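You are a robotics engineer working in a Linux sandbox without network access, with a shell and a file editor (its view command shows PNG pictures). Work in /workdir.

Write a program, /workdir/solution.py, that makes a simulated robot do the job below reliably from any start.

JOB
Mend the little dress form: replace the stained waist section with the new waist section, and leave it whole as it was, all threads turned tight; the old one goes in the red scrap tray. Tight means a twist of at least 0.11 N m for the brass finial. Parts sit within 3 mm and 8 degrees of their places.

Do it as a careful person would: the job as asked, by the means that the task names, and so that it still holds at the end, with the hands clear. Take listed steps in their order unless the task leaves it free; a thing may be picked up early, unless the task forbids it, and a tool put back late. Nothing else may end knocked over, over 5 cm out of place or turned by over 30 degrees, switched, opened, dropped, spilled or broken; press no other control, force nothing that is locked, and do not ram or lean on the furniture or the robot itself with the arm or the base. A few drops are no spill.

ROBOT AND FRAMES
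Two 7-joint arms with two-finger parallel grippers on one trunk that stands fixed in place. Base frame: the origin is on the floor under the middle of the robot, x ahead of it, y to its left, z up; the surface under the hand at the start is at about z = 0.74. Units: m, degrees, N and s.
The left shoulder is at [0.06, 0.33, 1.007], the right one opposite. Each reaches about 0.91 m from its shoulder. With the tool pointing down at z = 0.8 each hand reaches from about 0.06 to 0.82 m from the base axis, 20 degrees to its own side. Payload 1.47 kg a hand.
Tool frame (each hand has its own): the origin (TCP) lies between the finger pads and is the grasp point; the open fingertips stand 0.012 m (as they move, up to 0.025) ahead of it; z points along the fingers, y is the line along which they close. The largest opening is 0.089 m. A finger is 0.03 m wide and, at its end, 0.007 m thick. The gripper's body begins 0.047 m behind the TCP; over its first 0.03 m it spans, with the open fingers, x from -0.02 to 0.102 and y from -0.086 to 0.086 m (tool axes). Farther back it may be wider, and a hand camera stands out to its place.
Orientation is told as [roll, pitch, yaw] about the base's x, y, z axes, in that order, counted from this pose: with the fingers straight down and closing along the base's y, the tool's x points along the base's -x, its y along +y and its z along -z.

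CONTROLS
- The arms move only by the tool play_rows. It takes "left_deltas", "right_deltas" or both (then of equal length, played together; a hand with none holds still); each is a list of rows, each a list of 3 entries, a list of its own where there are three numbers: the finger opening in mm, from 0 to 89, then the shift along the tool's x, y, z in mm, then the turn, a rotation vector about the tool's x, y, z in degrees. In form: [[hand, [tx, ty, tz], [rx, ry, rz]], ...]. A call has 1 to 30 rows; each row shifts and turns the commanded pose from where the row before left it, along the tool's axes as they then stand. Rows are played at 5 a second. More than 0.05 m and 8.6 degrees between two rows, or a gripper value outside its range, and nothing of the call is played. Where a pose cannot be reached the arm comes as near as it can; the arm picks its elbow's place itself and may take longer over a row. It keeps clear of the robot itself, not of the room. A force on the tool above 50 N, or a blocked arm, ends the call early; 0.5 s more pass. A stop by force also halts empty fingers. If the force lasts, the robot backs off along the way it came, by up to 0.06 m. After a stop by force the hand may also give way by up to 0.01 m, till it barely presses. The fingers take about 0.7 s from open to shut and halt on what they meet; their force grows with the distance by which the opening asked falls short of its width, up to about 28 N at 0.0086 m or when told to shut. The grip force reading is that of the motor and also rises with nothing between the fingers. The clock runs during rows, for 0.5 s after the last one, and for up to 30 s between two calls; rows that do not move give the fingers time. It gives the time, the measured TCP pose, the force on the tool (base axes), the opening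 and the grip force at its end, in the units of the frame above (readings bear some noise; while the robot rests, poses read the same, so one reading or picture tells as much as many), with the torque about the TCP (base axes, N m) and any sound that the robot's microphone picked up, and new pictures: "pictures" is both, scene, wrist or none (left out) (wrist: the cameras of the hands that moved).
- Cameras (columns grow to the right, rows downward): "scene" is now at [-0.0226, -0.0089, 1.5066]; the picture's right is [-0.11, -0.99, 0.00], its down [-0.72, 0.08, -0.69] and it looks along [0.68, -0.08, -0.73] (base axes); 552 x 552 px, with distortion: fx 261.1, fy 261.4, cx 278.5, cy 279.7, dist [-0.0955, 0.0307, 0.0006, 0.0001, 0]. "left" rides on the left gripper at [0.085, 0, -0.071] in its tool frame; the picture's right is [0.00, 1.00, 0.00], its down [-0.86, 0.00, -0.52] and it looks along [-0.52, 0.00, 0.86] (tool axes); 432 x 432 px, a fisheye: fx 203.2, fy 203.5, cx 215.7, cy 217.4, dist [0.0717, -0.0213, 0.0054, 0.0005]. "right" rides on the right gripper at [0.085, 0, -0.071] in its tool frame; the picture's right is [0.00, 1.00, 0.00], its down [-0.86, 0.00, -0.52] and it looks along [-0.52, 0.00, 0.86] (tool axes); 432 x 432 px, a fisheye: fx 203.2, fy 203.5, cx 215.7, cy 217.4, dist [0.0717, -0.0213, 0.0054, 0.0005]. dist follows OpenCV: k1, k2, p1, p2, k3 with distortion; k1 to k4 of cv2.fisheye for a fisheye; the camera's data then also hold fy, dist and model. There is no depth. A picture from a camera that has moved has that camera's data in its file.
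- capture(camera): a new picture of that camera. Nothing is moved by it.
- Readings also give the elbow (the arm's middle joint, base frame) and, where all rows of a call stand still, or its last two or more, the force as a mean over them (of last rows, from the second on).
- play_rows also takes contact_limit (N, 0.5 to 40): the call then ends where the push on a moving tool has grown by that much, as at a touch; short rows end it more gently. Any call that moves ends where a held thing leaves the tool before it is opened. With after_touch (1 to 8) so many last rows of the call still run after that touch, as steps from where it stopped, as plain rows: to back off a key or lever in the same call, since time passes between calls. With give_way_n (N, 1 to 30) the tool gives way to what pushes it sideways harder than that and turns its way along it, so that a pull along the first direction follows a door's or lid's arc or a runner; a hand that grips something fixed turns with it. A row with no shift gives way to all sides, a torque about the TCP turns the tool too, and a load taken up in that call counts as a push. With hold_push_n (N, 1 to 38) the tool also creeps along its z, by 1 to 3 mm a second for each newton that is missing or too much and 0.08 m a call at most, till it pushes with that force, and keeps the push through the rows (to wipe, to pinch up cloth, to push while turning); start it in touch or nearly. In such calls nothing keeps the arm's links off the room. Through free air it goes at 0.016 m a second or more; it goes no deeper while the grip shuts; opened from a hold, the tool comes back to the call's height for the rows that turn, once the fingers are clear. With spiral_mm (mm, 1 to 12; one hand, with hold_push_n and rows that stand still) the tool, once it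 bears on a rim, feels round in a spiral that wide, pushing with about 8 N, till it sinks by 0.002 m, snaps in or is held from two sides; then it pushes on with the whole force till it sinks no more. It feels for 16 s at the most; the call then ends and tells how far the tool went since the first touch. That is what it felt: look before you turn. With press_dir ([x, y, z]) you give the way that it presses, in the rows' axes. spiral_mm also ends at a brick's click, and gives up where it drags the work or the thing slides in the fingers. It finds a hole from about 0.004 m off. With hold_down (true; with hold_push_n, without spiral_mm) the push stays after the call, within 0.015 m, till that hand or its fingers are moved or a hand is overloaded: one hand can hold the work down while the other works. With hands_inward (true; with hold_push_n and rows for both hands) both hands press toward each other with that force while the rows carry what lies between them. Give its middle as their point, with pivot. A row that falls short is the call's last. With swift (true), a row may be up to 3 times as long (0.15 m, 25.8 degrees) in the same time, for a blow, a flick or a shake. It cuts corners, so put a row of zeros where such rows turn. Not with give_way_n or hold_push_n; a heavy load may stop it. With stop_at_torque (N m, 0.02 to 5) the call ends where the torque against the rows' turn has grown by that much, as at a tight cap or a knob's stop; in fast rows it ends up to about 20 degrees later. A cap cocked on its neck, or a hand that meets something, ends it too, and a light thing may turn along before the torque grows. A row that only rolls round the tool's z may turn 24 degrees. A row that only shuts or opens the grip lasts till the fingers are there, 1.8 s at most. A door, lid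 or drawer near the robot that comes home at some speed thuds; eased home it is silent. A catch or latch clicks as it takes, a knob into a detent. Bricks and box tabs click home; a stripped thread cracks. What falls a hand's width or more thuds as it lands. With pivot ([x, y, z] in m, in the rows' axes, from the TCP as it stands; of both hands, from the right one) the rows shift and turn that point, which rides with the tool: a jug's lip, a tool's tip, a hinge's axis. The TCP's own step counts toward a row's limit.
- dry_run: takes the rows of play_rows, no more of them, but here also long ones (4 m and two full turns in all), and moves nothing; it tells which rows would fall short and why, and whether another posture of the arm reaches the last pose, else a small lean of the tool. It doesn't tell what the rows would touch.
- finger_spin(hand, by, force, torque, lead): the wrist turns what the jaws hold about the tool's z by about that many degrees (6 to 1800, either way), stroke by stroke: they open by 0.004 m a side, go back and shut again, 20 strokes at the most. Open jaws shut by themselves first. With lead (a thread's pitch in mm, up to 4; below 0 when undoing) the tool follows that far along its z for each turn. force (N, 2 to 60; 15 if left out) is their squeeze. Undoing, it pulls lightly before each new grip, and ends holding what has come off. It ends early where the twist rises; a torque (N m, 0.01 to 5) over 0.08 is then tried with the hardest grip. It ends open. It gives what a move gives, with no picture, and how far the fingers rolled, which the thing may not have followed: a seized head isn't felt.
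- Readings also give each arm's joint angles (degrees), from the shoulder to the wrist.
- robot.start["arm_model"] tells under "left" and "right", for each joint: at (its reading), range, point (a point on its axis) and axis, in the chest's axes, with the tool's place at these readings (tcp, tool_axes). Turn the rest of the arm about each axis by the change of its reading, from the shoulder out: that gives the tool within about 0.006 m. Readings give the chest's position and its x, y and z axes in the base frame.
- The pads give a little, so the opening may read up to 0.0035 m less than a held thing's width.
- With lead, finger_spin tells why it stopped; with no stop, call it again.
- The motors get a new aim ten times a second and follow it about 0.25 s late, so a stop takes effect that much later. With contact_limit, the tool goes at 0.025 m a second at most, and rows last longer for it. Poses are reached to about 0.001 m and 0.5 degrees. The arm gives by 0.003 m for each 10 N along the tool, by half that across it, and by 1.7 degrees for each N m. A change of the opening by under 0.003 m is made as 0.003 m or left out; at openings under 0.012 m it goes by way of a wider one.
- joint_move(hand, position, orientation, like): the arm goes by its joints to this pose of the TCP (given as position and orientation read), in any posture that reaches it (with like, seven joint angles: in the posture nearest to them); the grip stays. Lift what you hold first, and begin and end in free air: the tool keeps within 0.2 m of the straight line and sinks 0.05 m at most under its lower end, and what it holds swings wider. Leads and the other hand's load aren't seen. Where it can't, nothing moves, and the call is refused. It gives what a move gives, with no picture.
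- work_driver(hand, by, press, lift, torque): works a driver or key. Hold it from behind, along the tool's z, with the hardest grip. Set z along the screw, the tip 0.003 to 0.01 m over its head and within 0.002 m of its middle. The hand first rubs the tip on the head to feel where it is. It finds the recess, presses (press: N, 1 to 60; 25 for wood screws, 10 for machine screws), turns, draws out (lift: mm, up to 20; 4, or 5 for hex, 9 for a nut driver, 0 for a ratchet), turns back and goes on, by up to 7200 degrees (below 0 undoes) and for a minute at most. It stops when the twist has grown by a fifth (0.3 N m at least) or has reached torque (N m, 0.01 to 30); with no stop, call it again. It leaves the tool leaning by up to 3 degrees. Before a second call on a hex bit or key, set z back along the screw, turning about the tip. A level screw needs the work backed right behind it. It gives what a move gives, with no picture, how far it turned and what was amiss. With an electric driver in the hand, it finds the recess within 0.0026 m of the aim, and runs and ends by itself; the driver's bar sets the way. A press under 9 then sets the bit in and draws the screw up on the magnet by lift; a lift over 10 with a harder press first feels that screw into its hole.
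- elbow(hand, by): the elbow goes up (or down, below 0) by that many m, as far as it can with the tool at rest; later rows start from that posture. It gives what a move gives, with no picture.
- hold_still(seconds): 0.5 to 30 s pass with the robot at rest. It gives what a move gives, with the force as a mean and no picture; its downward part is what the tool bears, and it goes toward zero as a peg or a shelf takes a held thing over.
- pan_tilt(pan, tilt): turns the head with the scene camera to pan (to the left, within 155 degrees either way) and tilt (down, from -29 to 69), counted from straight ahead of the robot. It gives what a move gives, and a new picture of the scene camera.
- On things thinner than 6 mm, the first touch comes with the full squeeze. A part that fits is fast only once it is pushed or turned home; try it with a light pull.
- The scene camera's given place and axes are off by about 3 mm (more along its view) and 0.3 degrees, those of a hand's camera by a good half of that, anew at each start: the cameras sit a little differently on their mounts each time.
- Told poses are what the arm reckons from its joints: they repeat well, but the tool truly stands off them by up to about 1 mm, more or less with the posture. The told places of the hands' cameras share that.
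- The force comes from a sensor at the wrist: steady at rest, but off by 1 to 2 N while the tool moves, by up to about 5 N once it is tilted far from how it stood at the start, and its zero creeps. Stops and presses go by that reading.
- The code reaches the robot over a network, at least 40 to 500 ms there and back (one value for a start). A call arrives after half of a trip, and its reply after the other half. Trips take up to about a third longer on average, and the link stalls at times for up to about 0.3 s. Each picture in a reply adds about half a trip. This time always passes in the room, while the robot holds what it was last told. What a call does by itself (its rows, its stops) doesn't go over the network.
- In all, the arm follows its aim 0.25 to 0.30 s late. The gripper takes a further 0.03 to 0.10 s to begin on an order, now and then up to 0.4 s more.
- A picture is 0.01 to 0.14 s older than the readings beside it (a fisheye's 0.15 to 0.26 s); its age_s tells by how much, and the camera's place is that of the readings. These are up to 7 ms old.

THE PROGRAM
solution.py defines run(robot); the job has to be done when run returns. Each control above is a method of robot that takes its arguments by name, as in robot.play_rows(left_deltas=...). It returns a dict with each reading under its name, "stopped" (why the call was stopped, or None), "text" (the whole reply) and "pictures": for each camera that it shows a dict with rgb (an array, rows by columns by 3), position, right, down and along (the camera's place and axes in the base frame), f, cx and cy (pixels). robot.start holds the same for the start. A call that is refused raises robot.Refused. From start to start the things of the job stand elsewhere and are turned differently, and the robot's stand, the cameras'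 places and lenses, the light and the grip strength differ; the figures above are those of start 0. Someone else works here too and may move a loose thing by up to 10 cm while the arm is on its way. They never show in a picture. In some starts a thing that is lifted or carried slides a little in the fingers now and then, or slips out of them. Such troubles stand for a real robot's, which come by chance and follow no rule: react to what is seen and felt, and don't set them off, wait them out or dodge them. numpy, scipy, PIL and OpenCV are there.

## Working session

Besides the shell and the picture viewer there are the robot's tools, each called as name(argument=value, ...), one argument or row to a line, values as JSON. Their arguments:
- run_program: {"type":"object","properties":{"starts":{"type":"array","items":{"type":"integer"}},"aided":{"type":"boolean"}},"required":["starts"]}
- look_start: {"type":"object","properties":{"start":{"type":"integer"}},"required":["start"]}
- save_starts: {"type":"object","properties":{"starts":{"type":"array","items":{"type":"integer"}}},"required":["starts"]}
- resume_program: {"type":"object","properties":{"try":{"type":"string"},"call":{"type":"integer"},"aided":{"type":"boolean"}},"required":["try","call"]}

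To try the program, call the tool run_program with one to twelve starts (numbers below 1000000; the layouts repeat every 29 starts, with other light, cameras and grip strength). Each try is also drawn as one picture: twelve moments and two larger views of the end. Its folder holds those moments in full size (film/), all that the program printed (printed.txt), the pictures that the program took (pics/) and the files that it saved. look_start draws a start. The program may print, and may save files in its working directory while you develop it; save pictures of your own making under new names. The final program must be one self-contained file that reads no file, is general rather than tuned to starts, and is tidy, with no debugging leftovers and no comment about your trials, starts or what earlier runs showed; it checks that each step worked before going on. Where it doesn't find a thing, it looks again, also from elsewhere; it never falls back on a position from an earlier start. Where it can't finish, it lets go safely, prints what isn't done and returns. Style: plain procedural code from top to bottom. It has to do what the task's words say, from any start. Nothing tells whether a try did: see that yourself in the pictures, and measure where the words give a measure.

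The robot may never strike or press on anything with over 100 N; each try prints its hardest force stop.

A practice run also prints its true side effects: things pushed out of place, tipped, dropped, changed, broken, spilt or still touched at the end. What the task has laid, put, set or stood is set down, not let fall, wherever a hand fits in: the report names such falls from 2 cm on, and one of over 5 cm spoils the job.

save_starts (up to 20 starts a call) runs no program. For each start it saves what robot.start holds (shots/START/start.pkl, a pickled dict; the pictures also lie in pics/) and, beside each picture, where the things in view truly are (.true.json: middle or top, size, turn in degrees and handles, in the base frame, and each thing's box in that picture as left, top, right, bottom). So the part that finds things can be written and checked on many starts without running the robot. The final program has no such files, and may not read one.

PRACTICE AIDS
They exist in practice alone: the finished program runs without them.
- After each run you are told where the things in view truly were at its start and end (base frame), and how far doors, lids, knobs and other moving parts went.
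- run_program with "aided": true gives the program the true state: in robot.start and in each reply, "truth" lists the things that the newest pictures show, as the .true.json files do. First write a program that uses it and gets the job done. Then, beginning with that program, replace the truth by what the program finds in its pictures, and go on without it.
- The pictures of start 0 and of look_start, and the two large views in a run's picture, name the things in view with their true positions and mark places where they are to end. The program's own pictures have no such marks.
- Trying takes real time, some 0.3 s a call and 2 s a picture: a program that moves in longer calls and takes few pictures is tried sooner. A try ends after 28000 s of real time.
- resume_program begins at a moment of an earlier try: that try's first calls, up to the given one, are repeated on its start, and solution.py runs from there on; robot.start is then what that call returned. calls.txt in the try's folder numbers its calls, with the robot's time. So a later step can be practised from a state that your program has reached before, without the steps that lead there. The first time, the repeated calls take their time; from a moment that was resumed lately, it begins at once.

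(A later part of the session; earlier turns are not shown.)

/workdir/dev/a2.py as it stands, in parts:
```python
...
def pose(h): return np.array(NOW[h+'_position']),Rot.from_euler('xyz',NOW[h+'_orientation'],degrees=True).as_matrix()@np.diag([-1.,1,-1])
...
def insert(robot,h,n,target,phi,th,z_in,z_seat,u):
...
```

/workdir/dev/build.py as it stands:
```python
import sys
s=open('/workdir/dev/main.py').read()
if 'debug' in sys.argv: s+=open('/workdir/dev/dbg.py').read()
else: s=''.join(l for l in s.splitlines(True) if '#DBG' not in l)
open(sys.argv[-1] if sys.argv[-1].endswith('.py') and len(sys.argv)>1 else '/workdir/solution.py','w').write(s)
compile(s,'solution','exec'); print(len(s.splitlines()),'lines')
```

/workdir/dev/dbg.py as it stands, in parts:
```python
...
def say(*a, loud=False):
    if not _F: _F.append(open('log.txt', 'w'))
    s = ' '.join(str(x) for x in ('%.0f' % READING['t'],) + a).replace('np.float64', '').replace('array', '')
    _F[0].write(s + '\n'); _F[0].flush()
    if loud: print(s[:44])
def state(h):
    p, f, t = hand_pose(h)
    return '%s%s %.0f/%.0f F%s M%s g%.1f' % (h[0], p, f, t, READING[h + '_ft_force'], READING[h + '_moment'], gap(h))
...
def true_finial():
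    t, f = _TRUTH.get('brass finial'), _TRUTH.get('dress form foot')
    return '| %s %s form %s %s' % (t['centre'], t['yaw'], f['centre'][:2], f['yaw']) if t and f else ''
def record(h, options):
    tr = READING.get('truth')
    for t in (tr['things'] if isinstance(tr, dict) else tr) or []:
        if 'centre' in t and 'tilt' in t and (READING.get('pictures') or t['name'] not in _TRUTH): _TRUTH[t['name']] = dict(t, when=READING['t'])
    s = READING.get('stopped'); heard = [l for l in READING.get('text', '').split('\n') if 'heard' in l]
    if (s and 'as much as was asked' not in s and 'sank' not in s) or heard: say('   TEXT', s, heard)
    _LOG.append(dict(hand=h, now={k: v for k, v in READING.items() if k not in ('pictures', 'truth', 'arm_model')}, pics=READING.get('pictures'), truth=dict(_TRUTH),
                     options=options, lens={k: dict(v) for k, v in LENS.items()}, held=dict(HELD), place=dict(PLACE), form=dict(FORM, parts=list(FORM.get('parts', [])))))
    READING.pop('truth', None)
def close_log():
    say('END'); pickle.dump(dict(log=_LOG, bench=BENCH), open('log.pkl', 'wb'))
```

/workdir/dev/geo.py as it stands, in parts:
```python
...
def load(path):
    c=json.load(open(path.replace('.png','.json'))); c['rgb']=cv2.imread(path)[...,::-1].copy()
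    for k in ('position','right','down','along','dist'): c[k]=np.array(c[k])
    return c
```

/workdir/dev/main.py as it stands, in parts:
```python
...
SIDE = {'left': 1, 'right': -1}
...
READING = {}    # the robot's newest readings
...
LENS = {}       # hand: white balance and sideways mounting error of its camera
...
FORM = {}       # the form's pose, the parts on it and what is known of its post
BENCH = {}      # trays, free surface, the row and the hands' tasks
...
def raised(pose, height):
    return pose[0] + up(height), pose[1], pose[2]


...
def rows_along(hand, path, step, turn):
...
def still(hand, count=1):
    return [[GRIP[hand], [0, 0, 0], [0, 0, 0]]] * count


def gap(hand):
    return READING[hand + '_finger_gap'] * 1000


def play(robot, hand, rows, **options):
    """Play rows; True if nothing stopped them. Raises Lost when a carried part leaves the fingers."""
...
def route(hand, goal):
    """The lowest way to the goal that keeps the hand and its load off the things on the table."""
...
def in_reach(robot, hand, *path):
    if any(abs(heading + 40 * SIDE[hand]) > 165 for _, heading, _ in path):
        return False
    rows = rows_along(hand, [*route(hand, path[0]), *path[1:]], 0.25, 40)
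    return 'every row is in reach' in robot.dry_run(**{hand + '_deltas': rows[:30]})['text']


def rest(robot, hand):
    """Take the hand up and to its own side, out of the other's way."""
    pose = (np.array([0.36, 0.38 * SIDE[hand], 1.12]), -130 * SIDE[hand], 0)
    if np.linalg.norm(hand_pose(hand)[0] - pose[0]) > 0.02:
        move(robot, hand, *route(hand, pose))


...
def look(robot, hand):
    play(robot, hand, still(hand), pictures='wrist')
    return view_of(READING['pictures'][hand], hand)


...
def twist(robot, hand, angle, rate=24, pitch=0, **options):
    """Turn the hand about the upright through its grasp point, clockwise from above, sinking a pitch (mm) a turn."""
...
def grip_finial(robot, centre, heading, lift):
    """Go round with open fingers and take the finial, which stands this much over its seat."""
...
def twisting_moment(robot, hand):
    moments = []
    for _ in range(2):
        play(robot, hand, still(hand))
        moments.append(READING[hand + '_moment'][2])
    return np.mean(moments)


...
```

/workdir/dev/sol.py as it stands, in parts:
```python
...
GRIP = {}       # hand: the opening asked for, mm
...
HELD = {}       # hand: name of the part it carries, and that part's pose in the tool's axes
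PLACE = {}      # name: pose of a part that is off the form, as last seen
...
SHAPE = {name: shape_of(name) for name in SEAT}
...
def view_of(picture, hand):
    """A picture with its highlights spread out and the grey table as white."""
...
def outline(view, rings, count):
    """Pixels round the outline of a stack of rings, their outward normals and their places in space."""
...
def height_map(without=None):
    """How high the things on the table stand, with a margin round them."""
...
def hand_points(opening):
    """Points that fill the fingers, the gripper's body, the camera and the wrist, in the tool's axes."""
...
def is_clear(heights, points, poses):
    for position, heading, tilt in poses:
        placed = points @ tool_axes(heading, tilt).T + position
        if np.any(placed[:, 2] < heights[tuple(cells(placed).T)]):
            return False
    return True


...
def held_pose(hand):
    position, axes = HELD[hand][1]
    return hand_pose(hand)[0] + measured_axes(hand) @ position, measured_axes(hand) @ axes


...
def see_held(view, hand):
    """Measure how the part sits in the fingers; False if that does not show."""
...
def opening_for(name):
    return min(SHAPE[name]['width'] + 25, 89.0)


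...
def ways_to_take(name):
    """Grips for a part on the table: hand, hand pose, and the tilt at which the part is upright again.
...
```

```bash
cd /workdir && grep -n "" runs/016_start11/log.txt | sed -n '/old waist tray/,$p' | cut -c1-200 | head -34; sed -n 1,12p runs/016_start11/log.txt | cut -c1-200
```

```text
88:465 ---- old waist tray
89:469 form [ 0.6648 -0.0257  0.7949] -73.1 q0.81 | err [-0.2 -2.7] true yaw -73.0 tilt 0
90:473 top old waist [ 0.6634 -0.0187  0.838 ] yaw -74 up 1.00 q0.49 | err [-2.3  4.3 -1. ] true yaw -73.0 tilt 0
91:478 grip old waist l[ 0.6604 -0.0086  0.8662] -74/60 F[-0.2, 0.2, -2.1] M[-0.33, 0.12, -0.33] g46.5
92:488 held old waist moved [ 1.8 -6.4 -2.7] lean 1.6 q0.85 | err [-0.9 -1.8 -4.4] true yaw -72.0 tilt 0
93:488 form [ 0.6626 -0.0245  0.7949] -70.5 q0.76 | err [-2.4 -1.5] true yaw -73.0 tilt 0
94:496 down old waist -3.9 l[ 0.4754 -0.19    0.7712] -45/60 F[2.4, 1.3, -1.6] M[-0.26, 0.01, -0.35] g46.5
95:500 follow old waist [ 0.488  -0.2022  0.7392] yaw -42 up 1.00 q0.80 | err [ 1.1 -2.9 -4.8] true yaw -44.0 tilt 0
96:505 inspect new waist [0.5804 0.1432 0.7405] yaw -86 up 1.00 q0.88 | err [ 0.7  0.2 -3.5] true yaw -86.0 tilt 0
97:505 ---- new waist post
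98:505 take new waist left (([0.5807, 0.1432, 0.7664]), (93.9682032301713), 0) 0
99:515 follow new waist [0.5786 0.1408 0.7411] yaw -86 up 1.00 q0.91 | err [-1.1 -2.2 -2.9] true yaw -86.0 tilt 0
100:520 follow new waist [0.5787 0.1405 0.7407] yaw -86 up 1.00 q0.88 | err [-1.  -2.5 -3.3] true yaw -86.0 tilt 0
101:521 grip new waist l[0.5805 0.1441 0.7675] 94/0 F[-0.5, -0.5, 2.2] M[0.11, 0.08, 0.02] g46.7
102:527 down new waist 0.2 l[0.3258 0.183  0.7639] 90/0 F[0.5, -0.4, 0.6] M[0.1, 0.0, -0.01] g47.3
103:531 follow new waist [0.3248 0.181  0.7372] yaw -90 up 1.00 q0.92 | err [-0.8 -2.  -2.8] true yaw -90.0 tilt 0
104:531 take new waist left (([0.3252, 0.181 , 0.7662]), (89.5093857334233), 0) 0
105:533 follow new waist [0.3246 0.1809 0.7375] yaw -91 up 1.00 q0.92 | err [-1.  -2.2 -2.5] true yaw -90.0 tilt 0
106:538 follow new waist [0.3248 0.1806 0.7368] yaw -91 up 1.00 q0.87 | err [-0.7 -2.4 -3.2] true yaw -90.0 tilt 0
107:539 grip new waist l[0.3244 0.1804 0.7666] 90/-0 F[0.0, -0.6, 0.3] M[0.08, -0.02, -0.01] g46.5
108:544 down new waist 0.1 l[0.3222 0.1799 0.7668] 90/-0 F[-0.2, -0.4, 0.2] M[0.11, 0.0, 0.0] g46.5
109:548 follow new waist [0.3226 0.1796 0.7376] yaw -90 up 1.00 q0.91 | err [-1.  -1.5 -2.4] true yaw -89.0 tilt 0
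110:548 take new waist left (([0.323 , 0.1795, 0.7663]), (90.18366979615348), 0) 0
111:550 follow new waist [0.3225 0.1796 0.7375] yaw -90 up 1.00 q0.92 | err [-1.1 -1.5 -2.5] true yaw -89.0 tilt 0
112:554 follow new waist [0.3228 0.1795 0.737 ] yaw -90 up 1.00 q0.86 | err [-0.8 -1.6 -3. ] true yaw -89.0 tilt 0
113:556 grip new waist l[0.3229 0.1794 0.7667] 90/0 F[0.1, -0.2, -0.1] M[0.05, 0.02, 0.0] g46.5
114:561 down new waist -0.2 l[0.3238 0.1803 0.7665] 90/0 F[0.0, 0.1, 0.7] M[0.07, 0.0, 0.01] g46.5
115:565 follow new waist [0.3232 0.1802 0.7376] yaw -90 up 1.00 q0.89 | err [-1.3 -1.9 -2.4] true yaw -90.0 tilt 0
116:565 take new waist left (([0.3237, 0.1801, 0.7664]), (89.52968794337289), 0) 0
117:567 follow new waist [0.3232 0.1803 0.7377] yaw -91 up 1.00 q0.92 | err [-1.3 -1.8 -2.3] true yaw -90.0 tilt 0
118:571 follow new waist [0.3233 0.18   0.7367] yaw -90 up 1.00 q0.88 | err [-1.2 -2.1 -3.3] true yaw -90.0 tilt 0
119:573 grip new waist l[0.3232 0.181  0.7668] 89/0 F[-0.3, -0.3, 0.3] M[0.08, 0.02, 0.0] g46.5
120:578 down new waist 0.6 l[0.3231 0.1812 0.7672] 90/0 F[-0.2, -0.2, 0.6] M[0.06, 0.02, 0.0] g46.5
121:582 follow new waist [0.3225 0.1806 0.7375] yaw -90 up 1.00 q0.91 | err [-1.1 -2.6 -2.5] true yaw -89.0 tilt 0
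0 survey [ 0.66   -0.0225  0.795 ] [ 0.4833 -0.2005] [0.575 0.14  0.   ] 0.1920000000000001
8 form [ 0.6634 -0.0222  0.795 ] -73.9 q0.66 | err [-1.6  0.8] true yaw -74.0 tilt 0
10 form [ 0.6638 -0.0219  0.795 ] -73.6 q0.71 | err [-1.2  1.1] true yaw -74.0 tilt 0
10 row left right 0.3233303093910217
10 strokes 20 55 27.036784303074697
15 form [ 0.6653 -0.0227  0.795 ] -73.5 q0.60 | err [0.3 0.3] true yaw -74.0 tilt 0
19 finial [ 0.6671 -0.0229  0.9703] q0.78 | err [2.1 0.1 1.3] true yaw -74.0 tilt 0
22 finial [ 0.666  -0.0246  0.9696] q0.78 | err [ 1.  -1.6  0.6] true yaw -74.0 tilt 0
27 finial [ 0.6659 -0.0206  0.9704] q0.77 | err [0.9 2.4 1.4] true yaw -74.0 tilt 0
27 centre [ 0.6646 -0.0228  0.0022 -0.0011] | err [-0.4  0.2  1.1] true yaw -74.0 tilt 0
40 unscrew 110 r[ 0.6651 -0.0234  1.0004] 82/20 F[0.1, -1.2, 0.1] M[-0.06, -0.15, 0.0] g27.5 | [0.665, -0.023, 0.986] -74.0 form [0.665, -0.023] -74.0
52 unscrew 221 r[ 0.6648 -0.0236  1.0005] 82/20 F[1.3, -2.0, 1.9] M[-0.07, -0.05, -0.03] g27.5 | [0.665, -0.023, 0.986] -74.0 form [0.665, -0.023] -74.0
```

```bash
cd /workdir && for s in 0 1 11; do echo == $s; grep -n "TEXT" runs/016_start$s/log.txt | cut -c1-220; cat runs/016_start$s/printed.txt | tail -8 | cut -c1-200; done; cat dev/logs.py; python3 - <<'E'
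import pickle,numpy as np
for s in (0,1):
    L=pickle.load(open(f'/workdir/runs/016_start{s}/log.pkl','rb'))['log']
    for e in L:
        n=e['now']
        if 'spiral_mm' in e['options']: print(s,n['t'],n['stopped'], [l[:200] for l in n['text'].split('\n')[:3]])
E
```

```text
== 0
32:189    TEXT stopped in row 10 (right hand): the force on the tool passed its limit at 65 N (the readings are from after the stop) (hand on the other arm); the commanded pose is now the measured one []
197:863    TEXT stopped in row 25 (left hand): the torque grew by the amount asked; the commanded pose is now the measured one []
223:953    TEXT stopped in row 2 (left hand): the torque grew by the amount asked; the commanded pose is now the measured one []
249:1039    TEXT stopped in row 2 (left hand): the torque grew by the amount asked; the commanded pose is now the measured one []
466 SPIRAL new waist 65.0 r[ 0.5843 -0.0021 
492 SPIRAL new waist -1.8 r[ 0.5846 -0.0038 
658 SPIRAL neck 6.8 r[0.5849 0.0036 0.9846] 
669 SPIRAL neck 0.6 r[0.5846 0.0031 0.9784] 
716 SPIRAL finial -1.7 r[0.5853 0.0014 1.003
The dress form is mended.
== 1
31:193    TEXT stopped in row 10 (right hand): the force on the tool passed its limit at 87 N (the readings are from after the stop) (hand on the other arm); the commanded pose is now the measured one []
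484 SPIRAL new waist 65.2 r[0.5566 0.0209 0.
Not finished: the rib did not get to the post. On the post: new waist.
== 11
Not finished: the new waist could not be set upright. On the post: nothing.
import pickle, numpy as np, cv2
def L(run): return pickle.load(open(f'/workdir/runs/{run}/log.pkl','rb'))
def pics(run,pref=''):
    out=[]
    for i,l in enumerate(L(run)):
        if l['pics'] and l['tag'].startswith(pref):
            for k,c in l['pics'].items():
                if k in('left','right'): out.append((i,l['tag'],k,c,l))
    return out
def sheet(ims,cols,out,labels=None):
    ims=[np.ascontiguousarray(i).copy() for i in ims]
    if labels:
        for im,t in zip(ims,labels): cv2.putText(im,t,(3,12),0,0.42,(255,255,0),1)
    while len(ims)%cols: ims.append(ims[0]*0)
    cv2.imwrite(out,np.vstack([np.hstack(ims[i:i+cols]) for i in range(0,len(ims),cols)])[...,::-1])
def crop(c,uv,r,size):
    M=np.array([[2*r/size,0,uv[0]-r+r/size],[0,2*r/size,uv[1]-r+r/size]])
    return cv2.warpAffine(c['rgb'],M,(size,size),flags=cv2.INTER_CUBIC|cv2.WARP_INVERSE_MAP)
0 466.5 None ['t: 466.5', 'left_position: [0.3591, 0.3803, 1.12]', 'left_orientation: [-0.1, 0.0, 49.9]']
0 491.6 None ['t: 491.6', 'left_position: [0.359, 0.3804, 1.12]', 'left_orientation: [-0.1, 0.0, 49.9]']
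0 658.3 stopped in row 3 (right hand): it sank and bears again, or is held from two sides; the commanded pose is now the measured one ['t: 658.3', 'left_position: [0.359, 0.3803, 1.12]', 'left_orientation: [-0.1, 0.0, 49.9]']
0 669.4 stopped in row 3 (right hand): it sank and bears again, or is held from two sides; the commanded pose is now the measured one ['t: 669.4', 'left_position: [0.3591, 0.3803, 1.12]', 'left_orientation: [-0.1, 0.0, 49.9]']
0 715.9 None ['t: 715.9', 'left_position: [0.3591, 0.3802, 1.12]', 'left_orientation: [-0.1, 0.0, 49.9]']
1 483.7 None ['t: 483.7', 'left_position: [0.3593, 0.3809, 1.1194]', 'left_orientation: [-0.2, 0.1, 50.1]']
```

```bash
cd /workdir && sed -n 26,36p runs/016_start0/log.txt | cut -c1-200;  python3 - <<'E'
import pickle,numpy as np
for s in (0,1):
    L=pickle.load(open(f'/workdir/runs/016_start{s}/log.pkl','rb'))['log']
    for e in L:
        n=e['now']
        if 170<n['t']<200 or n['t']<16: print(s,n['t'],e['hand'],n['left_position'],n['left_orientation'],n['left_elbow'],n['right_position'],n['right_orientation'],n['right_elbow'])
E
```

```text
170 grip finial r[ 0.5844 -0.0015  1.0013] 85/60 F[-0.1, -0.8, 1.2] M[-0.07, 0.03, 0.03] g27.5
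174 held finial moved [-0.4  2.1 -2.9] lean 7.2 q0.81 | err [ 0.5  1.2 -2.6] true yaw 148.0 tilt 0
174 lens shift 0.00024334457882613873
182 down finial -4.0 r[0.3198 0.4434 0.7666] 90/60 F[0.3, -0.7, 1.1] M[-0.05, 0.0, -0.01] g27.5
186 follow finial [0.3192 0.4549 0.7399] yaw -85 up 0.99 q0.95 | err [-0.1  1.  -0.2] true yaw 153.0 tilt 0
186 ---- neck row
189    TEXT stopped in row 10 (right hand): the force on the tool passed its limit at 65 N (the readings are from after the stop) (hand on the other arm); the commanded pose is now the measured one []
193 form [0.5847 0.0088 0.795 ] -94.4 q0.77 | err [-0.3  1.8] true yaw -94.0 tilt 0
198 top neck [0.5855 0.0083 0.9491] yaw -95 up 1.00 q0.79 | err [0.5 1.3 0.1] true yaw -94.0 tilt 0
200 grip neck r[ 0.5849 -0.0019  0.9753] 86/60 F[0.3, -0.9, 0.6] M[-0.05, 0.02, 0.04] g28.8
206 held neck moved [ 1.2  3.5 -3.1] lean 8.0 q0.74 | err [ 0.5  3.  -2.1] true yaw -94.0 tilt 0
0 0.0 left [0.37, 0.1296, 1.1372] [0.0, -0.1, 0.1] [0.0529, 0.399, 1.2961] [0.365, -0.1426, 1.1221] [0.0, 0.0, 0.0] [0.0409, -0.4079, 1.2938]
0 2.7 right [0.3699, 0.1297, 1.1373] [0.0, -0.1, 0.1] [0.0529, 0.399, 1.2961] [0.359, -0.3799, 1.1195] [0.1, 0.1, -50.3] [-0.0461, -0.446, 1.2599]
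0 5.2 left [0.5099, 0.0077, 1.0496] [0.1, 0.1, 50.0] [0.1479, 0.2319, 1.2739] [0.3598, -0.3801, 1.1198] [0.0, 0.0, -50.2] [-0.0461, -0.4446, 1.2599]
0 6.1 left [0.5099, 0.0078, 1.0495] [0.0, 0.1, 49.9] [0.148, 0.2329, 1.2738] [0.3598, -0.3799, 1.1199] [0.0, 0.0, -50.2] [-0.0449, -0.445, 1.26]
0 10.6 left [0.585, 0.0098, 1.0499] [-0.1, -0.1, 148.7] [0.2039, 0.183, 1.2219] [0.3598, -0.38, 1.1198] [0.0, 0.0, -50.2] [-0.0461, -0.4449, 1.2599]
0 11.5 left [0.5847, 0.0096, 1.0499] [-0.1, 0.0, 148.5] [0.2039, 0.183, 1.2219] [0.3598, -0.38, 1.1198] [0.0, 0.0, -50.2] [-0.0461, -0.4449, 1.2599]
0 14.6 left [0.585, 0.0069, 1.0027] [-0.1, -0.1, 148.5] [0.1939, 0.176, 1.223] [0.3598, -0.38, 1.1199] [0.0, 0.0, -50.2] [-0.0461, -0.4449, 1.2599]
0 15.5 left [0.5851, 0.0072, 1.003] [-0.1, 0.0, 149.0] [0.1939, 0.176, 1.223] [0.3598, -0.38, 1.1199] [0.0, 0.0, -50.2] [-0.0461, -0.4449, 1.2599]
0 171.0 right [0.3583, 0.3791, 1.1219] [0.2, -0.4, 50.2] [0.0768, 0.589, 1.1521] [0.5844, -0.0004, 1.0159] [0.2, 59.6, -94.6] [0.169, -0.2543, 1.273]
0 173.0 right [0.3584, 0.3791, 1.1219] [0.2, -0.4, 50.2] [0.0771, 0.5891, 1.1528] [0.4663, -0.0925, 1.0153] [-0.5, 60.1, -95.2] [0.0699, -0.372, 1.302]
0 173.9 right [0.3584, 0.3795, 1.1219] [0.2, -0.4, 50.2] [0.0771, 0.589, 1.152] [0.4664, -0.0921, 1.0154] [-0.6, 60.1, -95.2] [0.0699, -0.372, 1.302]
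0 178.1 right [0.3584, 0.3794, 1.1218] [0.2, -0.4, 50.2] [0.0769, 0.589, 1.1529] [0.3205, 0.4464, 0.8109] [0.2, 60.0, -90.1] [0.125, -0.0529, 1.0938]
0 181.5 right [0.3583, 0.3794, 1.1219] [0.2, -0.4, 50.2] [0.0769, 0.589, 1.1529] [0.3198, 0.4434, 0.7666] [0.2, 60.0, -89.6] [0.1309, -0.048, 1.0679]
0 182.4 right [0.3584, 0.3795, 1.1219] [0.2, -0.4, 50.2] [0.0769, 0.589, 1.1529] [0.3196, 0.4432, 0.7668] [0.1, 59.9, -89.6] [0.1311, -0.0481, 1.0689]
0 183.5 right [0.3583, 0.3794, 1.1219] [0.2, -0.4, 50.2] [0.0769, 0.589, 1.1529] [0.3195, 0.4435, 0.7674] [0.2, 60.0, -89.6] [0.1311, -0.0481, 1.0689]
0 185.2 right [0.3583, 0.3794, 1.1219] [0.2, -0.4, 50.2] [0.0769, 0.589, 1.1529] [0.3194, 0.4438, 0.8267] [0.1, 60.0, -89.6] [0.1249, -0.057, 1.107]
0 186.1 right [0.3584, 0.3794, 1.1219] [0.2, -0.4, 50.2] [0.0769, 0.589, 1.1529] [0.3195, 0.4438, 0.8264] [0.1, 60.0, -89.6] [0.1249, -0.057, 1.107]
0 188.9 right [0.3612, 0.3748, 1.1319] [0.1, -0.1, 50.3] [0.081, 0.5838, 1.1611] [0.361, 0.3637, 1.0409] [2.2, 56.6, -88.3] [0.1032, -0.1417, 1.2339]
0 192.5 right [0.3612, 0.3748, 1.1301] [0.1, -0.6, 50.4] [0.0799, 0.5841, 1.1599] [0.5832, -0.0318, 1.0419] [-0.5, 59.9, -94.8] [0.16, -0.2611, 1.2791]
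0 193.4 right [0.3612, 0.375, 1.1301] [0.1, -0.6, 50.4] [0.08, 0.5849, 1.1601] [0.5829, -0.0303, 1.0415] [-0.6, 59.9, -95.0] [0.16, -0.2611, 1.2791]
0 194.7 right [0.3611, 0.3751, 1.1302] [0.1, -0.6, 50.4] [0.08, 0.5849, 1.1601] [0.5833, -0.0013, 1.0052] [-0.6, 59.9, -94.9] [0.1711, -0.2429, 1.269]
0 196.6 right [0.3612, 0.375, 1.1302] [0.1, -0.6, 50.4] [0.08, 0.5849, 1.1601] [0.5838, -0.0011, 0.9754] [0.3, 59.9, -94.2] [0.1788, -0.2361, 1.2629]
0 197.5 right [0.3612, 0.375, 1.1301] [0.1, -0.6, 50.4] [0.08, 0.5849, 1.1601] [0.5838, -0.0011, 0.9758] [0.4, 59.9, -94.1] [0.1788, -0.2361, 1.2629]
0 198.6 right [0.3612, 0.375, 1.1301] [0.1, -0.6, 50.4] [0.08, 0.5849, 1.1601] [0.5848, -0.0019, 0.9752] [0.4, 59.9, -94.2] [0.18, -0.2359, 1.262]
0 199.9 right [0.3612, 0.375, 1.1302] [0.1, -0.6, 50.4] [0.08, 0.5849, 1.1601] [0.5849, -0.0019, 0.9753] [0.4, 59.9, -94.1] [0.18, -0.2359, 1.262]
1 0.0 left [0.3567, 0.1609, 1.1822] [0.1, 0.1, 0.0] [0.031, 0.394, 1.296] [0.3611, -0.1516, 1.1512] [0.0, -0.1, 0.1] [0.0398, -0.4089, 1.293]
1 2.8 right [0.3568, 0.1607, 1.1822] [0.1, 0.1, 0.0] [0.0321, 0.3941, 1.296] [0.3601, -0.3802, 1.1197] [0.1, 0.3, -49.9] [-0.0449, -0.4449, 1.2611]
1 5.3 left [0.4822, 0.027, 1.0503] [-0.1, 0.1, 50.0] [0.1299, 0.269, 1.2899] [0.3594, -0.3802, 1.1197] [0.0, 0.2, -49.8] [-0.0448, -0.4461, 1.26]
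1 6.3 left [0.4823, 0.0271, 1.0504] [-0.1, 0.1, 50.0] [0.1299, 0.269, 1.2899] [0.3594, -0.3801, 1.1198] [0.0, 0.2, -49.8] [-0.0448, -0.4461, 1.26]
1 7.8 left [0.4874, 0.0267, 1.0494] [-0.1, 0.1, 50.0] [0.133, 0.266, 1.2881] [0.3595, -0.3801, 1.1197] [0.0, 0.2, -49.8] [-0.0448, -0.4461, 1.26]
1 8.8 left [0.4872, 0.0268, 1.0493] [-0.1, 0.1, 50.0] [0.133, 0.266, 1.2881] [0.3594, -0.38, 1.1198] [0.0, 0.2, -49.8] [-0.0448, -0.4461, 1.26]
1 13.5 left [0.5568, 0.0255, 1.05] [-0.4, -0.2, 148.8] [0.1788, 0.2178, 1.2559] [0.3594, -0.3801, 1.1198] [0.0, 0.2, -49.8] [-0.0448, -0.4461, 1.26]
1 14.4 left [0.5565, 0.0257, 1.0498] [-0.4, -0.2, 148.7] [0.1788, 0.2178, 1.2559] [0.3594, -0.3801, 1.1198] [0.0, 0.2, -49.8] [-0.0448, -0.4461, 1.26]
1 170.4 right [0.3596, 0.3799, 1.1194] [0.0, 0.4, 50.1] [0.033, 0.566, 1.186] [0.5588, 0.0205, 1.0025] [0.1, 59.7, -110.0] [0.1308, -0.2758, 1.2909]
1 171.4 right [0.3597, 0.3799, 1.1194] [0.0, 0.4, 50.1] [0.033, 0.566, 1.186] [0.5561, 0.0215, 1.0005] [-0.3, 60.4, -110.8] [0.1299, -0.2761, 1.2909]
1 172.8 right [0.3596, 0.3799, 1.1194] [0.0, 0.4, 50.1] [0.033, 0.566, 1.186] [0.5564, 0.0213, 1.0007] [-0.2, 60.4, -110.7] [0.1299, -0.2761, 1.2909]
1 174.2 right [0.3596, 0.3799, 1.1194] [0.0, 0.4, 50.1] [0.033, 0.566, 1.186] [0.5573, 0.022, 1.0167] [0.0, 59.7, -110.5] [0.1248, -0.2811, 1.293]
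1 176.6 right [0.36, 0.3796, 1.1192] [0.0, 0.3, 50.0] [0.035, 0.568, 1.184] [0.4163, -0.0637, 1.0146] [0.0, 60.0, -110.2] [0.021, -0.432, 1.284]
1 177.6 right [0.3598, 0.3798, 1.1193] [0.0, 0.4, 50.1] [0.035, 0.568, 1.184] [0.4164, -0.0641, 1.0148] [0.0, 60.1, -110.2] [0.021, -0.432, 1.284]
1 181.7 right [0.3598, 0.3798, 1.1193] [0.1, 0.3, 50.1] [0.035, 0.568, 1.184] [0.3177, 0.4466, 0.8077] [-0.1, 60.2, -90.1] [0.127, -0.0531, 1.093]
1 185.1 right [0.3598, 0.3798, 1.1193] [0.0, 0.4, 50.1] [0.035, 0.568, 1.184] [0.3187, 0.4453, 0.7666] [0.1, 59.7, -89.8] [0.1328, -0.048, 1.0669]
1 186.1 right [0.3598, 0.3798, 1.1193] [0.0, 0.4, 50.1] [0.035, 0.568, 1.184] [0.3187, 0.4453, 0.7666] [0.1, 59.7, -89.8] [0.1328, -0.048, 1.0669]
1 187.5 right [0.3598, 0.3798, 1.1193] [0.0, 0.4, 50.1] [0.035, 0.568, 1.184] [0.3187, 0.4453, 0.7666] [0.1, 59.7, -89.8] [0.1328, -0.048, 1.0669]
1 189.0 right [0.3598, 0.3798, 1.1193] [0.0, 0.4, 50.1] [0.035, 0.568, 1.184] [0.3186, 0.4442, 0.8264] [0.2, 59.6, -89.7] [0.127, -0.0579, 1.1069]
1 190.1 right [0.3598, 0.3798, 1.1193] [0.0, 0.4, 50.1] [0.035, 0.568, 1.184] [0.3186, 0.4447, 0.8269] [0.1, 59.7, -89.8] [0.127, -0.0579, 1.1069]
1 192.9 right [0.3607, 0.3746, 1.1301] [-0.1, 0.6, 50.1] [0.0388, 0.563, 1.1909] [0.356, 0.3663, 1.0406] [0.7, 57.4, -92.6] [0.099, -0.1432, 1.235]
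1 196.4 right [0.361, 0.3747, 1.1284] [0.0, 0.4, 50.1] [0.0388, 0.563, 1.1909] [0.5472, -0.0068, 1.0433] [-0.4, 59.9, -110.5] [0.107, -0.31, 1.3]
1 197.4 right [0.3609, 0.3749, 1.1284] [0.0, 0.4, 50.1] [0.0379, 0.5629, 1.1909] [0.5471, -0.0067, 1.043] [-0.4, 59.9, -110.4] [0.107, -0.31, 1.3]
1 198.7 right [0.3608, 0.3749, 1.1284] [0.1, 0.3, 50.1] [0.0379, 0.5629, 1.1909] [0.5573, 0.0214, 1.0062] [-0.2, 60.1, -110.6] [0.124, -0.2682, 1.291]
```

View /workdir/runs/016_start1/film.png

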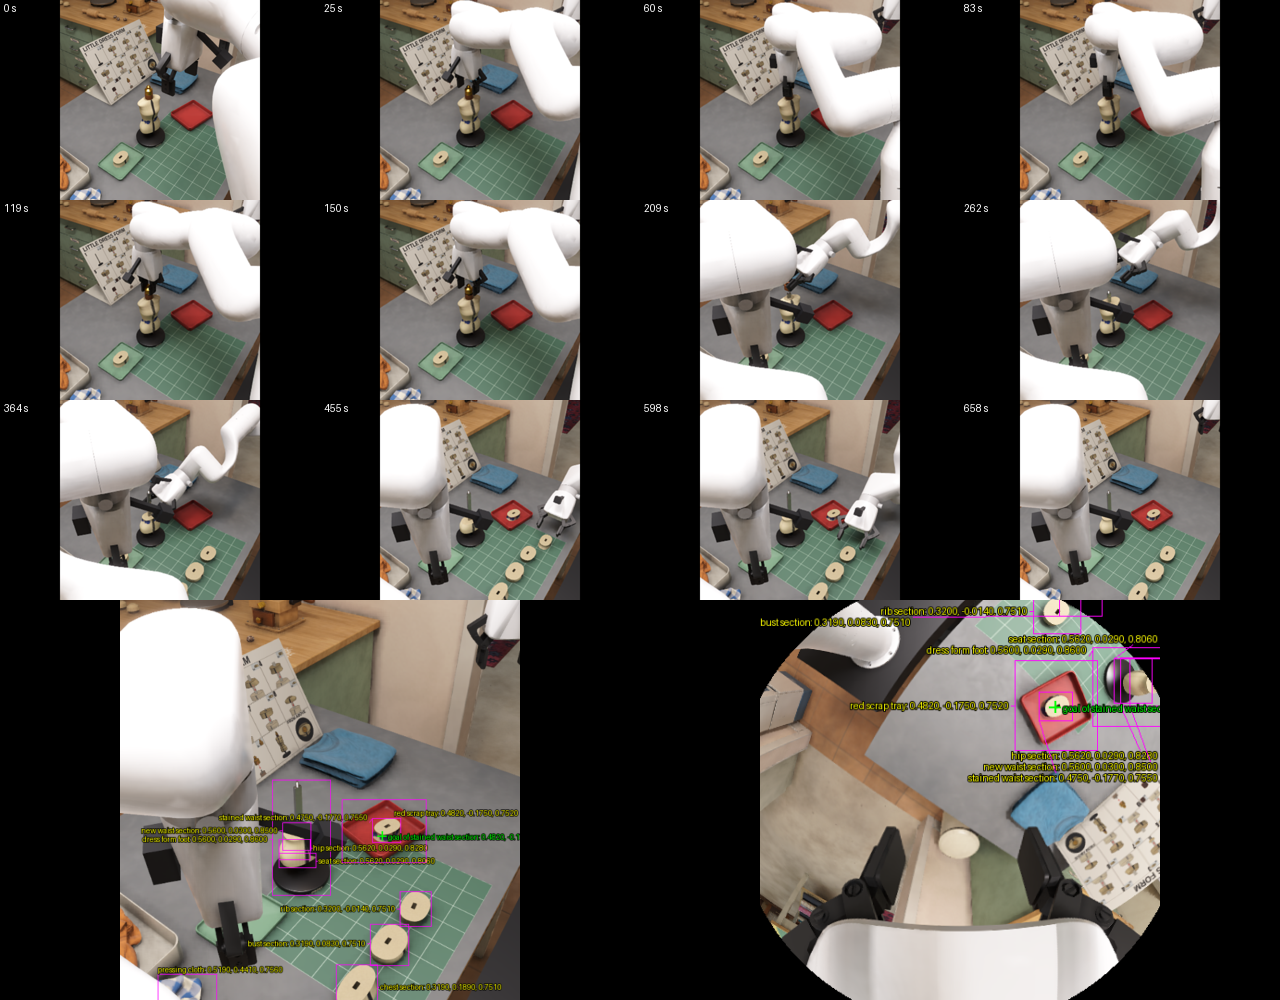

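```bash
cd /workdir && cat > dev/st.py <<'E'
"""offline state restore"""
import sys,pickle,numpy as np,cv2
sys.path.insert(0,'/workdir/dev')
import sol as S
S.say=lambda *a,**k: print(' '.join(str(x) for x in a).replace('np.float64','').replace('array',''))
_c={}
def load(run):
    if run not in _c:
        _c.clear(); _c[run]=pickle.load(open(f'/workdir/runs/{run}/log.pkl','rb'))
    return _c[run]
def restore(run,t,pic=False):
    D=load(run); L=[e for e in D['log'] if (e['pics'] or not pic)]
    e=min(L,key=lambda e:abs(e['now']['t']-t))
    for d,v in((S.READING,e['now']),(S.LENS,e['lens']),(S.HELD,e['held']),(S.PLACE,e['place']),(S.FORM,e['form']),(S.BENCH,D['bench']),(S._TRUTH,e['truth'])):
        d.clear(); d.update(v)
    S.GRIP.update(left=89.,right=89.)
    if pic: return e,S.view_of(e['pics'][e['hand']],e['hand'])
    return e
def draw(im,view,shape,pose,col,z=1):
    line=S.outline(view,shape['rings']@pose[1].T+pose[0],100)[0]
    for p in line: cv2.circle(im,(int((p[0]+.5)*z),int((p[1]+.5)*z)),1,col,-1)
def big(e,z=2): return cv2.resize(e['pics'][e['hand']]['rgb'],None,fx=z,fy=z,interpolation=cv2.INTER_CUBIC)
def save(ims,out='/workdir/tmp/v.png',cols=None):
    cols=cols or len(ims); ims=list(ims)
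    while len(ims)%cols: ims.append(ims[0]*0)
    cv2.imwrite(out,np.vstack([np.hstack(ims[i:i+cols]) for i in range(0,len(ims),cols)])[...,::-1])
E
python3 dev/build.py debug dev/sol.py; cat > tmp/a.py <<'E'
from st import *
ims=[]
for t in (510,465):
    e,v=restore('016_start1',t,True)
    im=big(e); n=S.HELD['right'][0]
    draw(im,v,S.SHAPE[n],S.held_pose('right'),(0,255,0),2)
    S.see_held(v,'right'); draw(im,v,S.SHAPE[n],S.held_pose('right'),(255,0,0),2)
    ims.append(im[200:764,150:714])
save(ims)
e=restore('016_start11',531.5)
n='new waist'; print(S.PLACE[n])
H=S.height_map(without=n); P=S.hand_points(S.opening_for(n))
for i,(h,g,ta) in enumerate(S.ways_to_take(n)):
    print(h,g,ta,S.is_clear(H,P,[g]))
    if i>1: break
E
PYTHONPATH=dev python3 tmp/a.py
```

```text
1254 linesTraceback (most recent call last):
  File "/workdir/tmp/a.py", line 1, in <module>
    from st import *
  File "/workdir/dev/st.py", line 2, in <module>
    import sys,pickle,numpy as np,cv2
ModuleNotFoundError: No module named 'cv2'
```

View /workdir/tmp/v.png

```text
The path /workdir/tmp/v.png does not exist. Please provide a valid path.
```

```bash
cd /workdir && echo $PYTHONPATH; cp dev/st.py tmp/st.py && rm dev/st.py && python3 tmp/a.py
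```

```text
held rib moved [-2.  -6.6 12.3] lean 17.3 q0.44 | err [ 0.1 -2.  12.4] true yaw -110.0 tilt 0
held new waist moved [ 0.6 -1.5  0.6] lean 1.0 q0.77 | err [1.2 0.3 0.6] true yaw -110.0 tilt 0
(array([0.3225, 0.1806, 0.7403]), array([[-0.0025,  0.9999,  0.0105],
       [-1.    , -0.0024, -0.0035],
       [-0.0034, -0.0105,  0.9999]]))
left (array([0.3229, 0.1905, 0.7669]), np.float64(-90.1411815149907), 60) None True
left (array([0.3229, 0.1806, 0.7662]), np.float64(89.8588184850093), 0) 0 True
left (array([0.3229, 0.1806, 0.7662]), np.float64(-90.1411815149907), 0) 0 True
```

View /workdir/tmp/v.png

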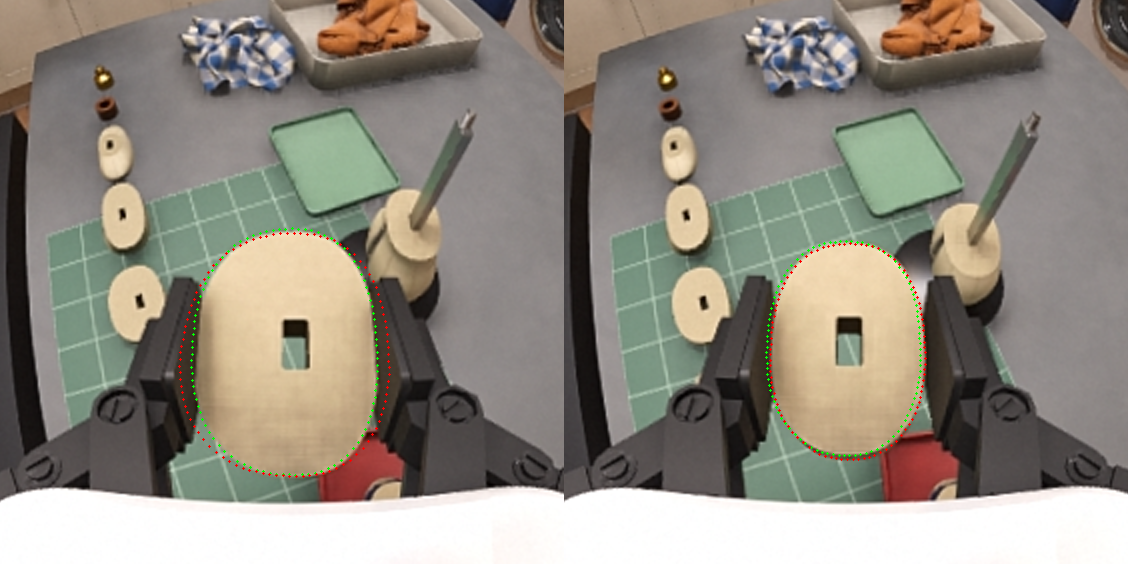

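```bash
cd /workdir && cat > dev/res.py <<'E'
"""python3 dev/res.py script.py RUN:T [RUN:T ...]  -> solution.py that restores the program state at that moment (chosen by robot.start t) and runs script's go(robot)"""
import sys,pickle,base64,zlib
states={}
for a in sys.argv[2:]:
    run,t=a.split(':'); D=pickle.load(open(f'/workdir/runs/{run}/log.pkl','rb'))
    i=min(range(len(D['log'])),key=lambda i:abs(D['log'][i]['now']['t']-float(t))); e=D['log'][i]
    calls=[l.split() for l in open(f'/workdir/runs/{run}/calls.txt') if l[0].isdigit()]
    c=min(calls,key=lambda l:abs(float(l[1])-e['now']['t']))
    states[e['now']['t']]=dict({k:e[k] for k in('lens','held','place','form','truth')},bench=D['bench'],grip=e.get('grip'))
    print(run,'t',e['now']['t'],'call',c)
s=open('/workdir/dev/main.py').read()+open('/workdir/dev/dbg.py').read()+open(sys.argv[1]).read()
s+='''
import base64,zlib
def run(robot):
    st=pickle.loads(zlib.decompress(base64.b64decode(%r)))
    e=st[min(st,key=lambda t:abs(t-robot.start['t']))]
    READING.update(robot.start)
    for d,k in((LENS,'lens'),(HELD,'held'),(PLACE,'place'),(FORM,'form'),(BENCH,'bench'),(_TRUTH,'truth')): d.update(e[k])
    GRIP.update(e['grip'] or {h:(max(SHAPE[HELD[h][0]]['width']-16,13) if h in HELD else gap(h)) for h in SIDE})
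    try: go(robot)
    except Exception: say('CRASH',traceback.format_exc()); print(traceback.format_exc()[-400:])
    close_log()
'''%base64.b64encode(zlib.compress(pickle.dumps(states)))
open('/workdir/solution.py','w').write(s)
E
sed -i 's/options=options, lens=/options=options, grip=dict(GRIP), lens=/' dev/dbg.py
cat > tmp/x.py <<'E'
def go(robot):
    n='new waist'
    h,g,_=next(ways_to_take(n))
    path=[*route(h,raised(g,0.06)),g]
    say(path, READING['left_joint angles'])
    say(robot.dry_run(left_deltas=rows_along(h,path,0.25,40))['text'])
    say(robot.dry_run(left_deltas=rows_along(h,path,0.04,7)[:30])['text'])
    rest(robot,'left'); say(READING['left_joint angles'])
    path=[*route(h,raised(g,0.06)),g]
    say(robot.dry_run(left_deltas=rows_along(h,path,0.25,40))['text'])
    for y in (0.19,0.15,0.1,0.05):
      for x in (0.29,0.32,0.37):
        g2=(np.array([x,y,g[0][2]]),*g[1:])
        say(x,y,in_reach(robot,h,raised(g2,0.06),g2))
    say([ (j['range']) for j in robot.start.get('arm_model',{}).get('left',{}).get('joints',[])])
E
python3 dev/res.py tmp/x.py 016_start11:531.5
```

```text
016_start11 t 531.4 call ['330', '531.4', 's', 'play_rows']
```

resume_program(
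  try="016_start11",
  call=330,
  aided=true,
)

```text
start 11: the program ran to its end; ended at 541 s after 17 calls; force stops 0; side effects: none; picture: runs/017_start11/film.png
truly, at the start (base frame, m): dress form foot middle [0.665, -0.023, 0.86], turned -74.0 degrees; seat section middle [0.668, -0.022, 0.806], turned -74.0 degrees; hip section middle [0.667, -0.022, 0.828], turned -74.0 degrees; new waist section middle [0.58, 0.143, 0.755], turned -86.0 degrees; rib section middle [0.663, -0.024, 0.872], turned -74.0 degrees; bust section middle [0.661, -0.024, 0.894], turned -74.0 degrees; chest section middle [0.662, -0.024, 0.916], turned -74.0 degrees; shoulder section middle [0.666, -0.023, 0.938], turned -74.0 degrees; neck block middle [0.665, -0.023, 0.959], turned -74.0 degrees; brass finial middle [0.665, -0.023, 0.986], turned -74.0 degrees; stained waist section middle [0.666, -0.023, 0.85], turned -74.0 degrees; red scrap tray top [0.486, -0.202, 0.744], turned -109.0 degrees; red scrap tray middle [0.486, -0.202, 0.752], turned -109.0 degrees
truly, at the end (base frame, m): dress form foot middle [0.665, -0.023, 0.86], turned -73.0 degrees; seat section middle [0.668, -0.022, 0.806], turned -73.0 degrees; hip section middle [0.668, -0.022, 0.828], turned -73.0 degrees; new waist section middle [0.326, 0.183, 0.751], turned -90.0 degrees; rib section middle [0.324, 0.088, 0.751], turned -91.0 degrees; bust section middle [0.325, -0.013, 0.751], turned -91.0 degrees; chest section middle [0.325, -0.118, 0.751], turned -90.0 degrees; shoulder section middle [0.325, -0.228, 0.751], turned -90.0 degrees; neck block middle [0.325, -0.313, 0.75], turned -90.0 degrees; brass finial middle [0.325, -0.383, 0.757], turned -51.0 degrees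; stained waist section middle [0.487, -0.199, 0.755], turned -44.0 degrees; red scrap tray top [0.486, -0.203, 0.744], turned -109.0 degrees; pressing cloth middle [0.519, 0.391, 0.756], its own corners [[0.473, 0.496, 0.741], [0.46, 0.35, 0.74], [0.577, 0.337, 0.741], [0.589, 0.486, 0.741]], 30% lying open; red scrap tray middle [0.486, -0.203, 0.752], turned -109.0 degrees
```

```bash
cd /workdir && cut -c1-900 runs/017_start11/log.txt
```

```text
531 [(([0.3229, 0.1905, 0.8269]), (-90.1411815149907), 60), (([0.3229, 0.1905, 0.7669]), (-90.1411815149907), 60)] [135.9, 61.0, -104.3, 155.4, 64.6, 69.5, 71.6]
531 left hand would fall short: row 3, 4, 5, 6 (row 3: the arm would meet the robot's body; short by 0.001 m and 18.0 degrees; another posture of the arm reaches the last pose)
531 left hand would fall short: row 15, 16, 17, 18, 19, 20, 21, 22, 23, 24, 25, 26, 27, 28, 29, 30 (row 15: the arm would meet the robot's body; short by 0.0 m and 4.0 degrees; another posture of the arm reaches the last pose)
539 [139.3, 35.4, -159.7, 120.9, 11.9, 92.7, -153.4]
539 every row is in reach
539 0.29 0.19 True
539 0.32 0.19 True
539 0.37 0.19 True
539 0.29 0.15 True
539 0.32 0.15 True
539 0.37 0.15 True
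539 0.29 0.1 True
539 0.32 0.1 True
539 0.37 0.1 True
539 0.29 0.05 True
539 0.32 0.05 True
539 0.37 0.05 True
539 []
539 END
```

```bash
cd /workdir && cat > tmp/x.py <<'E'
def go(robot):
    hand,middle,swing=(BENCH[k] for k in('turner','middle','swing'))
    centre=np.array([0.586,0.0065,0.969]); lift=0
    def rep(tag,un):
        look(robot,hand); say(tag,'%.3f'%(twisting_moment(robot,hand)-un),state(hand),true_finial())
    un=grip_finial(robot,centre,middle+swing,lift)
    rep('start',un)
    twist(robot,hand,200,rate=10,pitch=1,stop_at_torque=0.08); rep('stroke',un)
    un=grip_finial(robot,centre,middle+35,lift); rep('regrip',un)
    play(robot,hand,still(hand,10),hold_push_n=14); rep('pushed',un)
    for k in range(18):
        twist(robot,hand,6,rate=2,hold_push_n=14); rep('t',un)
        if READING[hand+'_moment'][2]-un>0.26: break
    un=grip_finial(robot,centre,middle-35,lift); rep('regrip',un)
    for k in range(14):
        twist(robot,hand,-3,rate=2); rep('u',un)
E
python3 dev/res.py tmp/x.py 016_start0:847
```

```text
016_start0 t 846.8 call ['455', '846.8', 's', 'play_rows']
```

resume_program(
  try="016_start0",
  call=455,
  aided=true,
)

```text
start 0: the program ran to its end; ended at 1027 s after 164 calls; force stops 1, the hardest at 65 N; side effects: form finial is still touched; picture: runs/018_start0/film.png
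truly, at the start (base frame, m): dress form foot middle [0.585, 0.008, 0.86], turned -95.0 degrees; seat section middle [0.588, 0.008, 0.806], turned -95.0 degrees; hip section middle [0.588, 0.008, 0.828], turned -95.0 degrees; new waist section middle [0.553, 0.171, 0.755], turned -96.0 degrees; rib section middle [0.583, 0.008, 0.872], turned -95.0 degrees; bust section middle [0.581, 0.008, 0.894], turned -95.0 degrees; chest section middle [0.582, 0.008, 0.916], turned -95.0 degrees; shoulder section middle [0.586, 0.008, 0.938], turned -95.0 degrees; neck block middle [0.586, 0.008, 0.959], turned -95.0 degrees; brass finial middle [0.585, 0.008, 0.986], turned -95.0 degrees; stained waist section middle [0.586, 0.008, 0.85], turned -95.0 degrees; red scrap tray top [0.483, -0.154, 0.744], turned -91.0 degrees; red scrap tray middle [0.483, -0.154, 0.752], turned -91.0 degrees; green spares tray middle [0.553, 0.171, 0.746], turned -96.0 degrees
truly, at the end (base frame, m): dress form foot middle [0.583, 0.007, 0.86], turned -88.0 degrees; seat section middle [0.586, 0.007, 0.806], turned -88.0 degrees; hip section middle [0.586, 0.007, 0.828], turned -88.0 degrees; new waist section middle [0.584, 0.007, 0.85], turned -88.0 degrees; rib section middle [0.58, 0.007, 0.872], turned -88.0 degrees; bust section middle [0.578, 0.007, 0.894], turned -89.0 degrees; chest section middle [0.579, 0.007, 0.916], turned -90.0 degrees; shoulder section middle [0.584, 0.007, 0.938], turned -89.0 degrees; neck block middle [0.583, 0.007, 0.959], turned -91.0 degrees; brass finial middle [0.583, 0.007, 0.986], turned 94.0 degrees; stained waist section middle [0.476, -0.15, 0.755], turned -140.0 degrees; red scrap tray top [0.483, -0.153, 0.744], turned -91.0 degrees; green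 spares tray middle [0.552, 0.171, 0.746], turned -96.0 degrees; red scrap tray middle [0.483, -0.153, 0.752], turned -91.0 degrees; leaflet middle [0.93, -0.23, 0.873], turned -90.0 degrees
```

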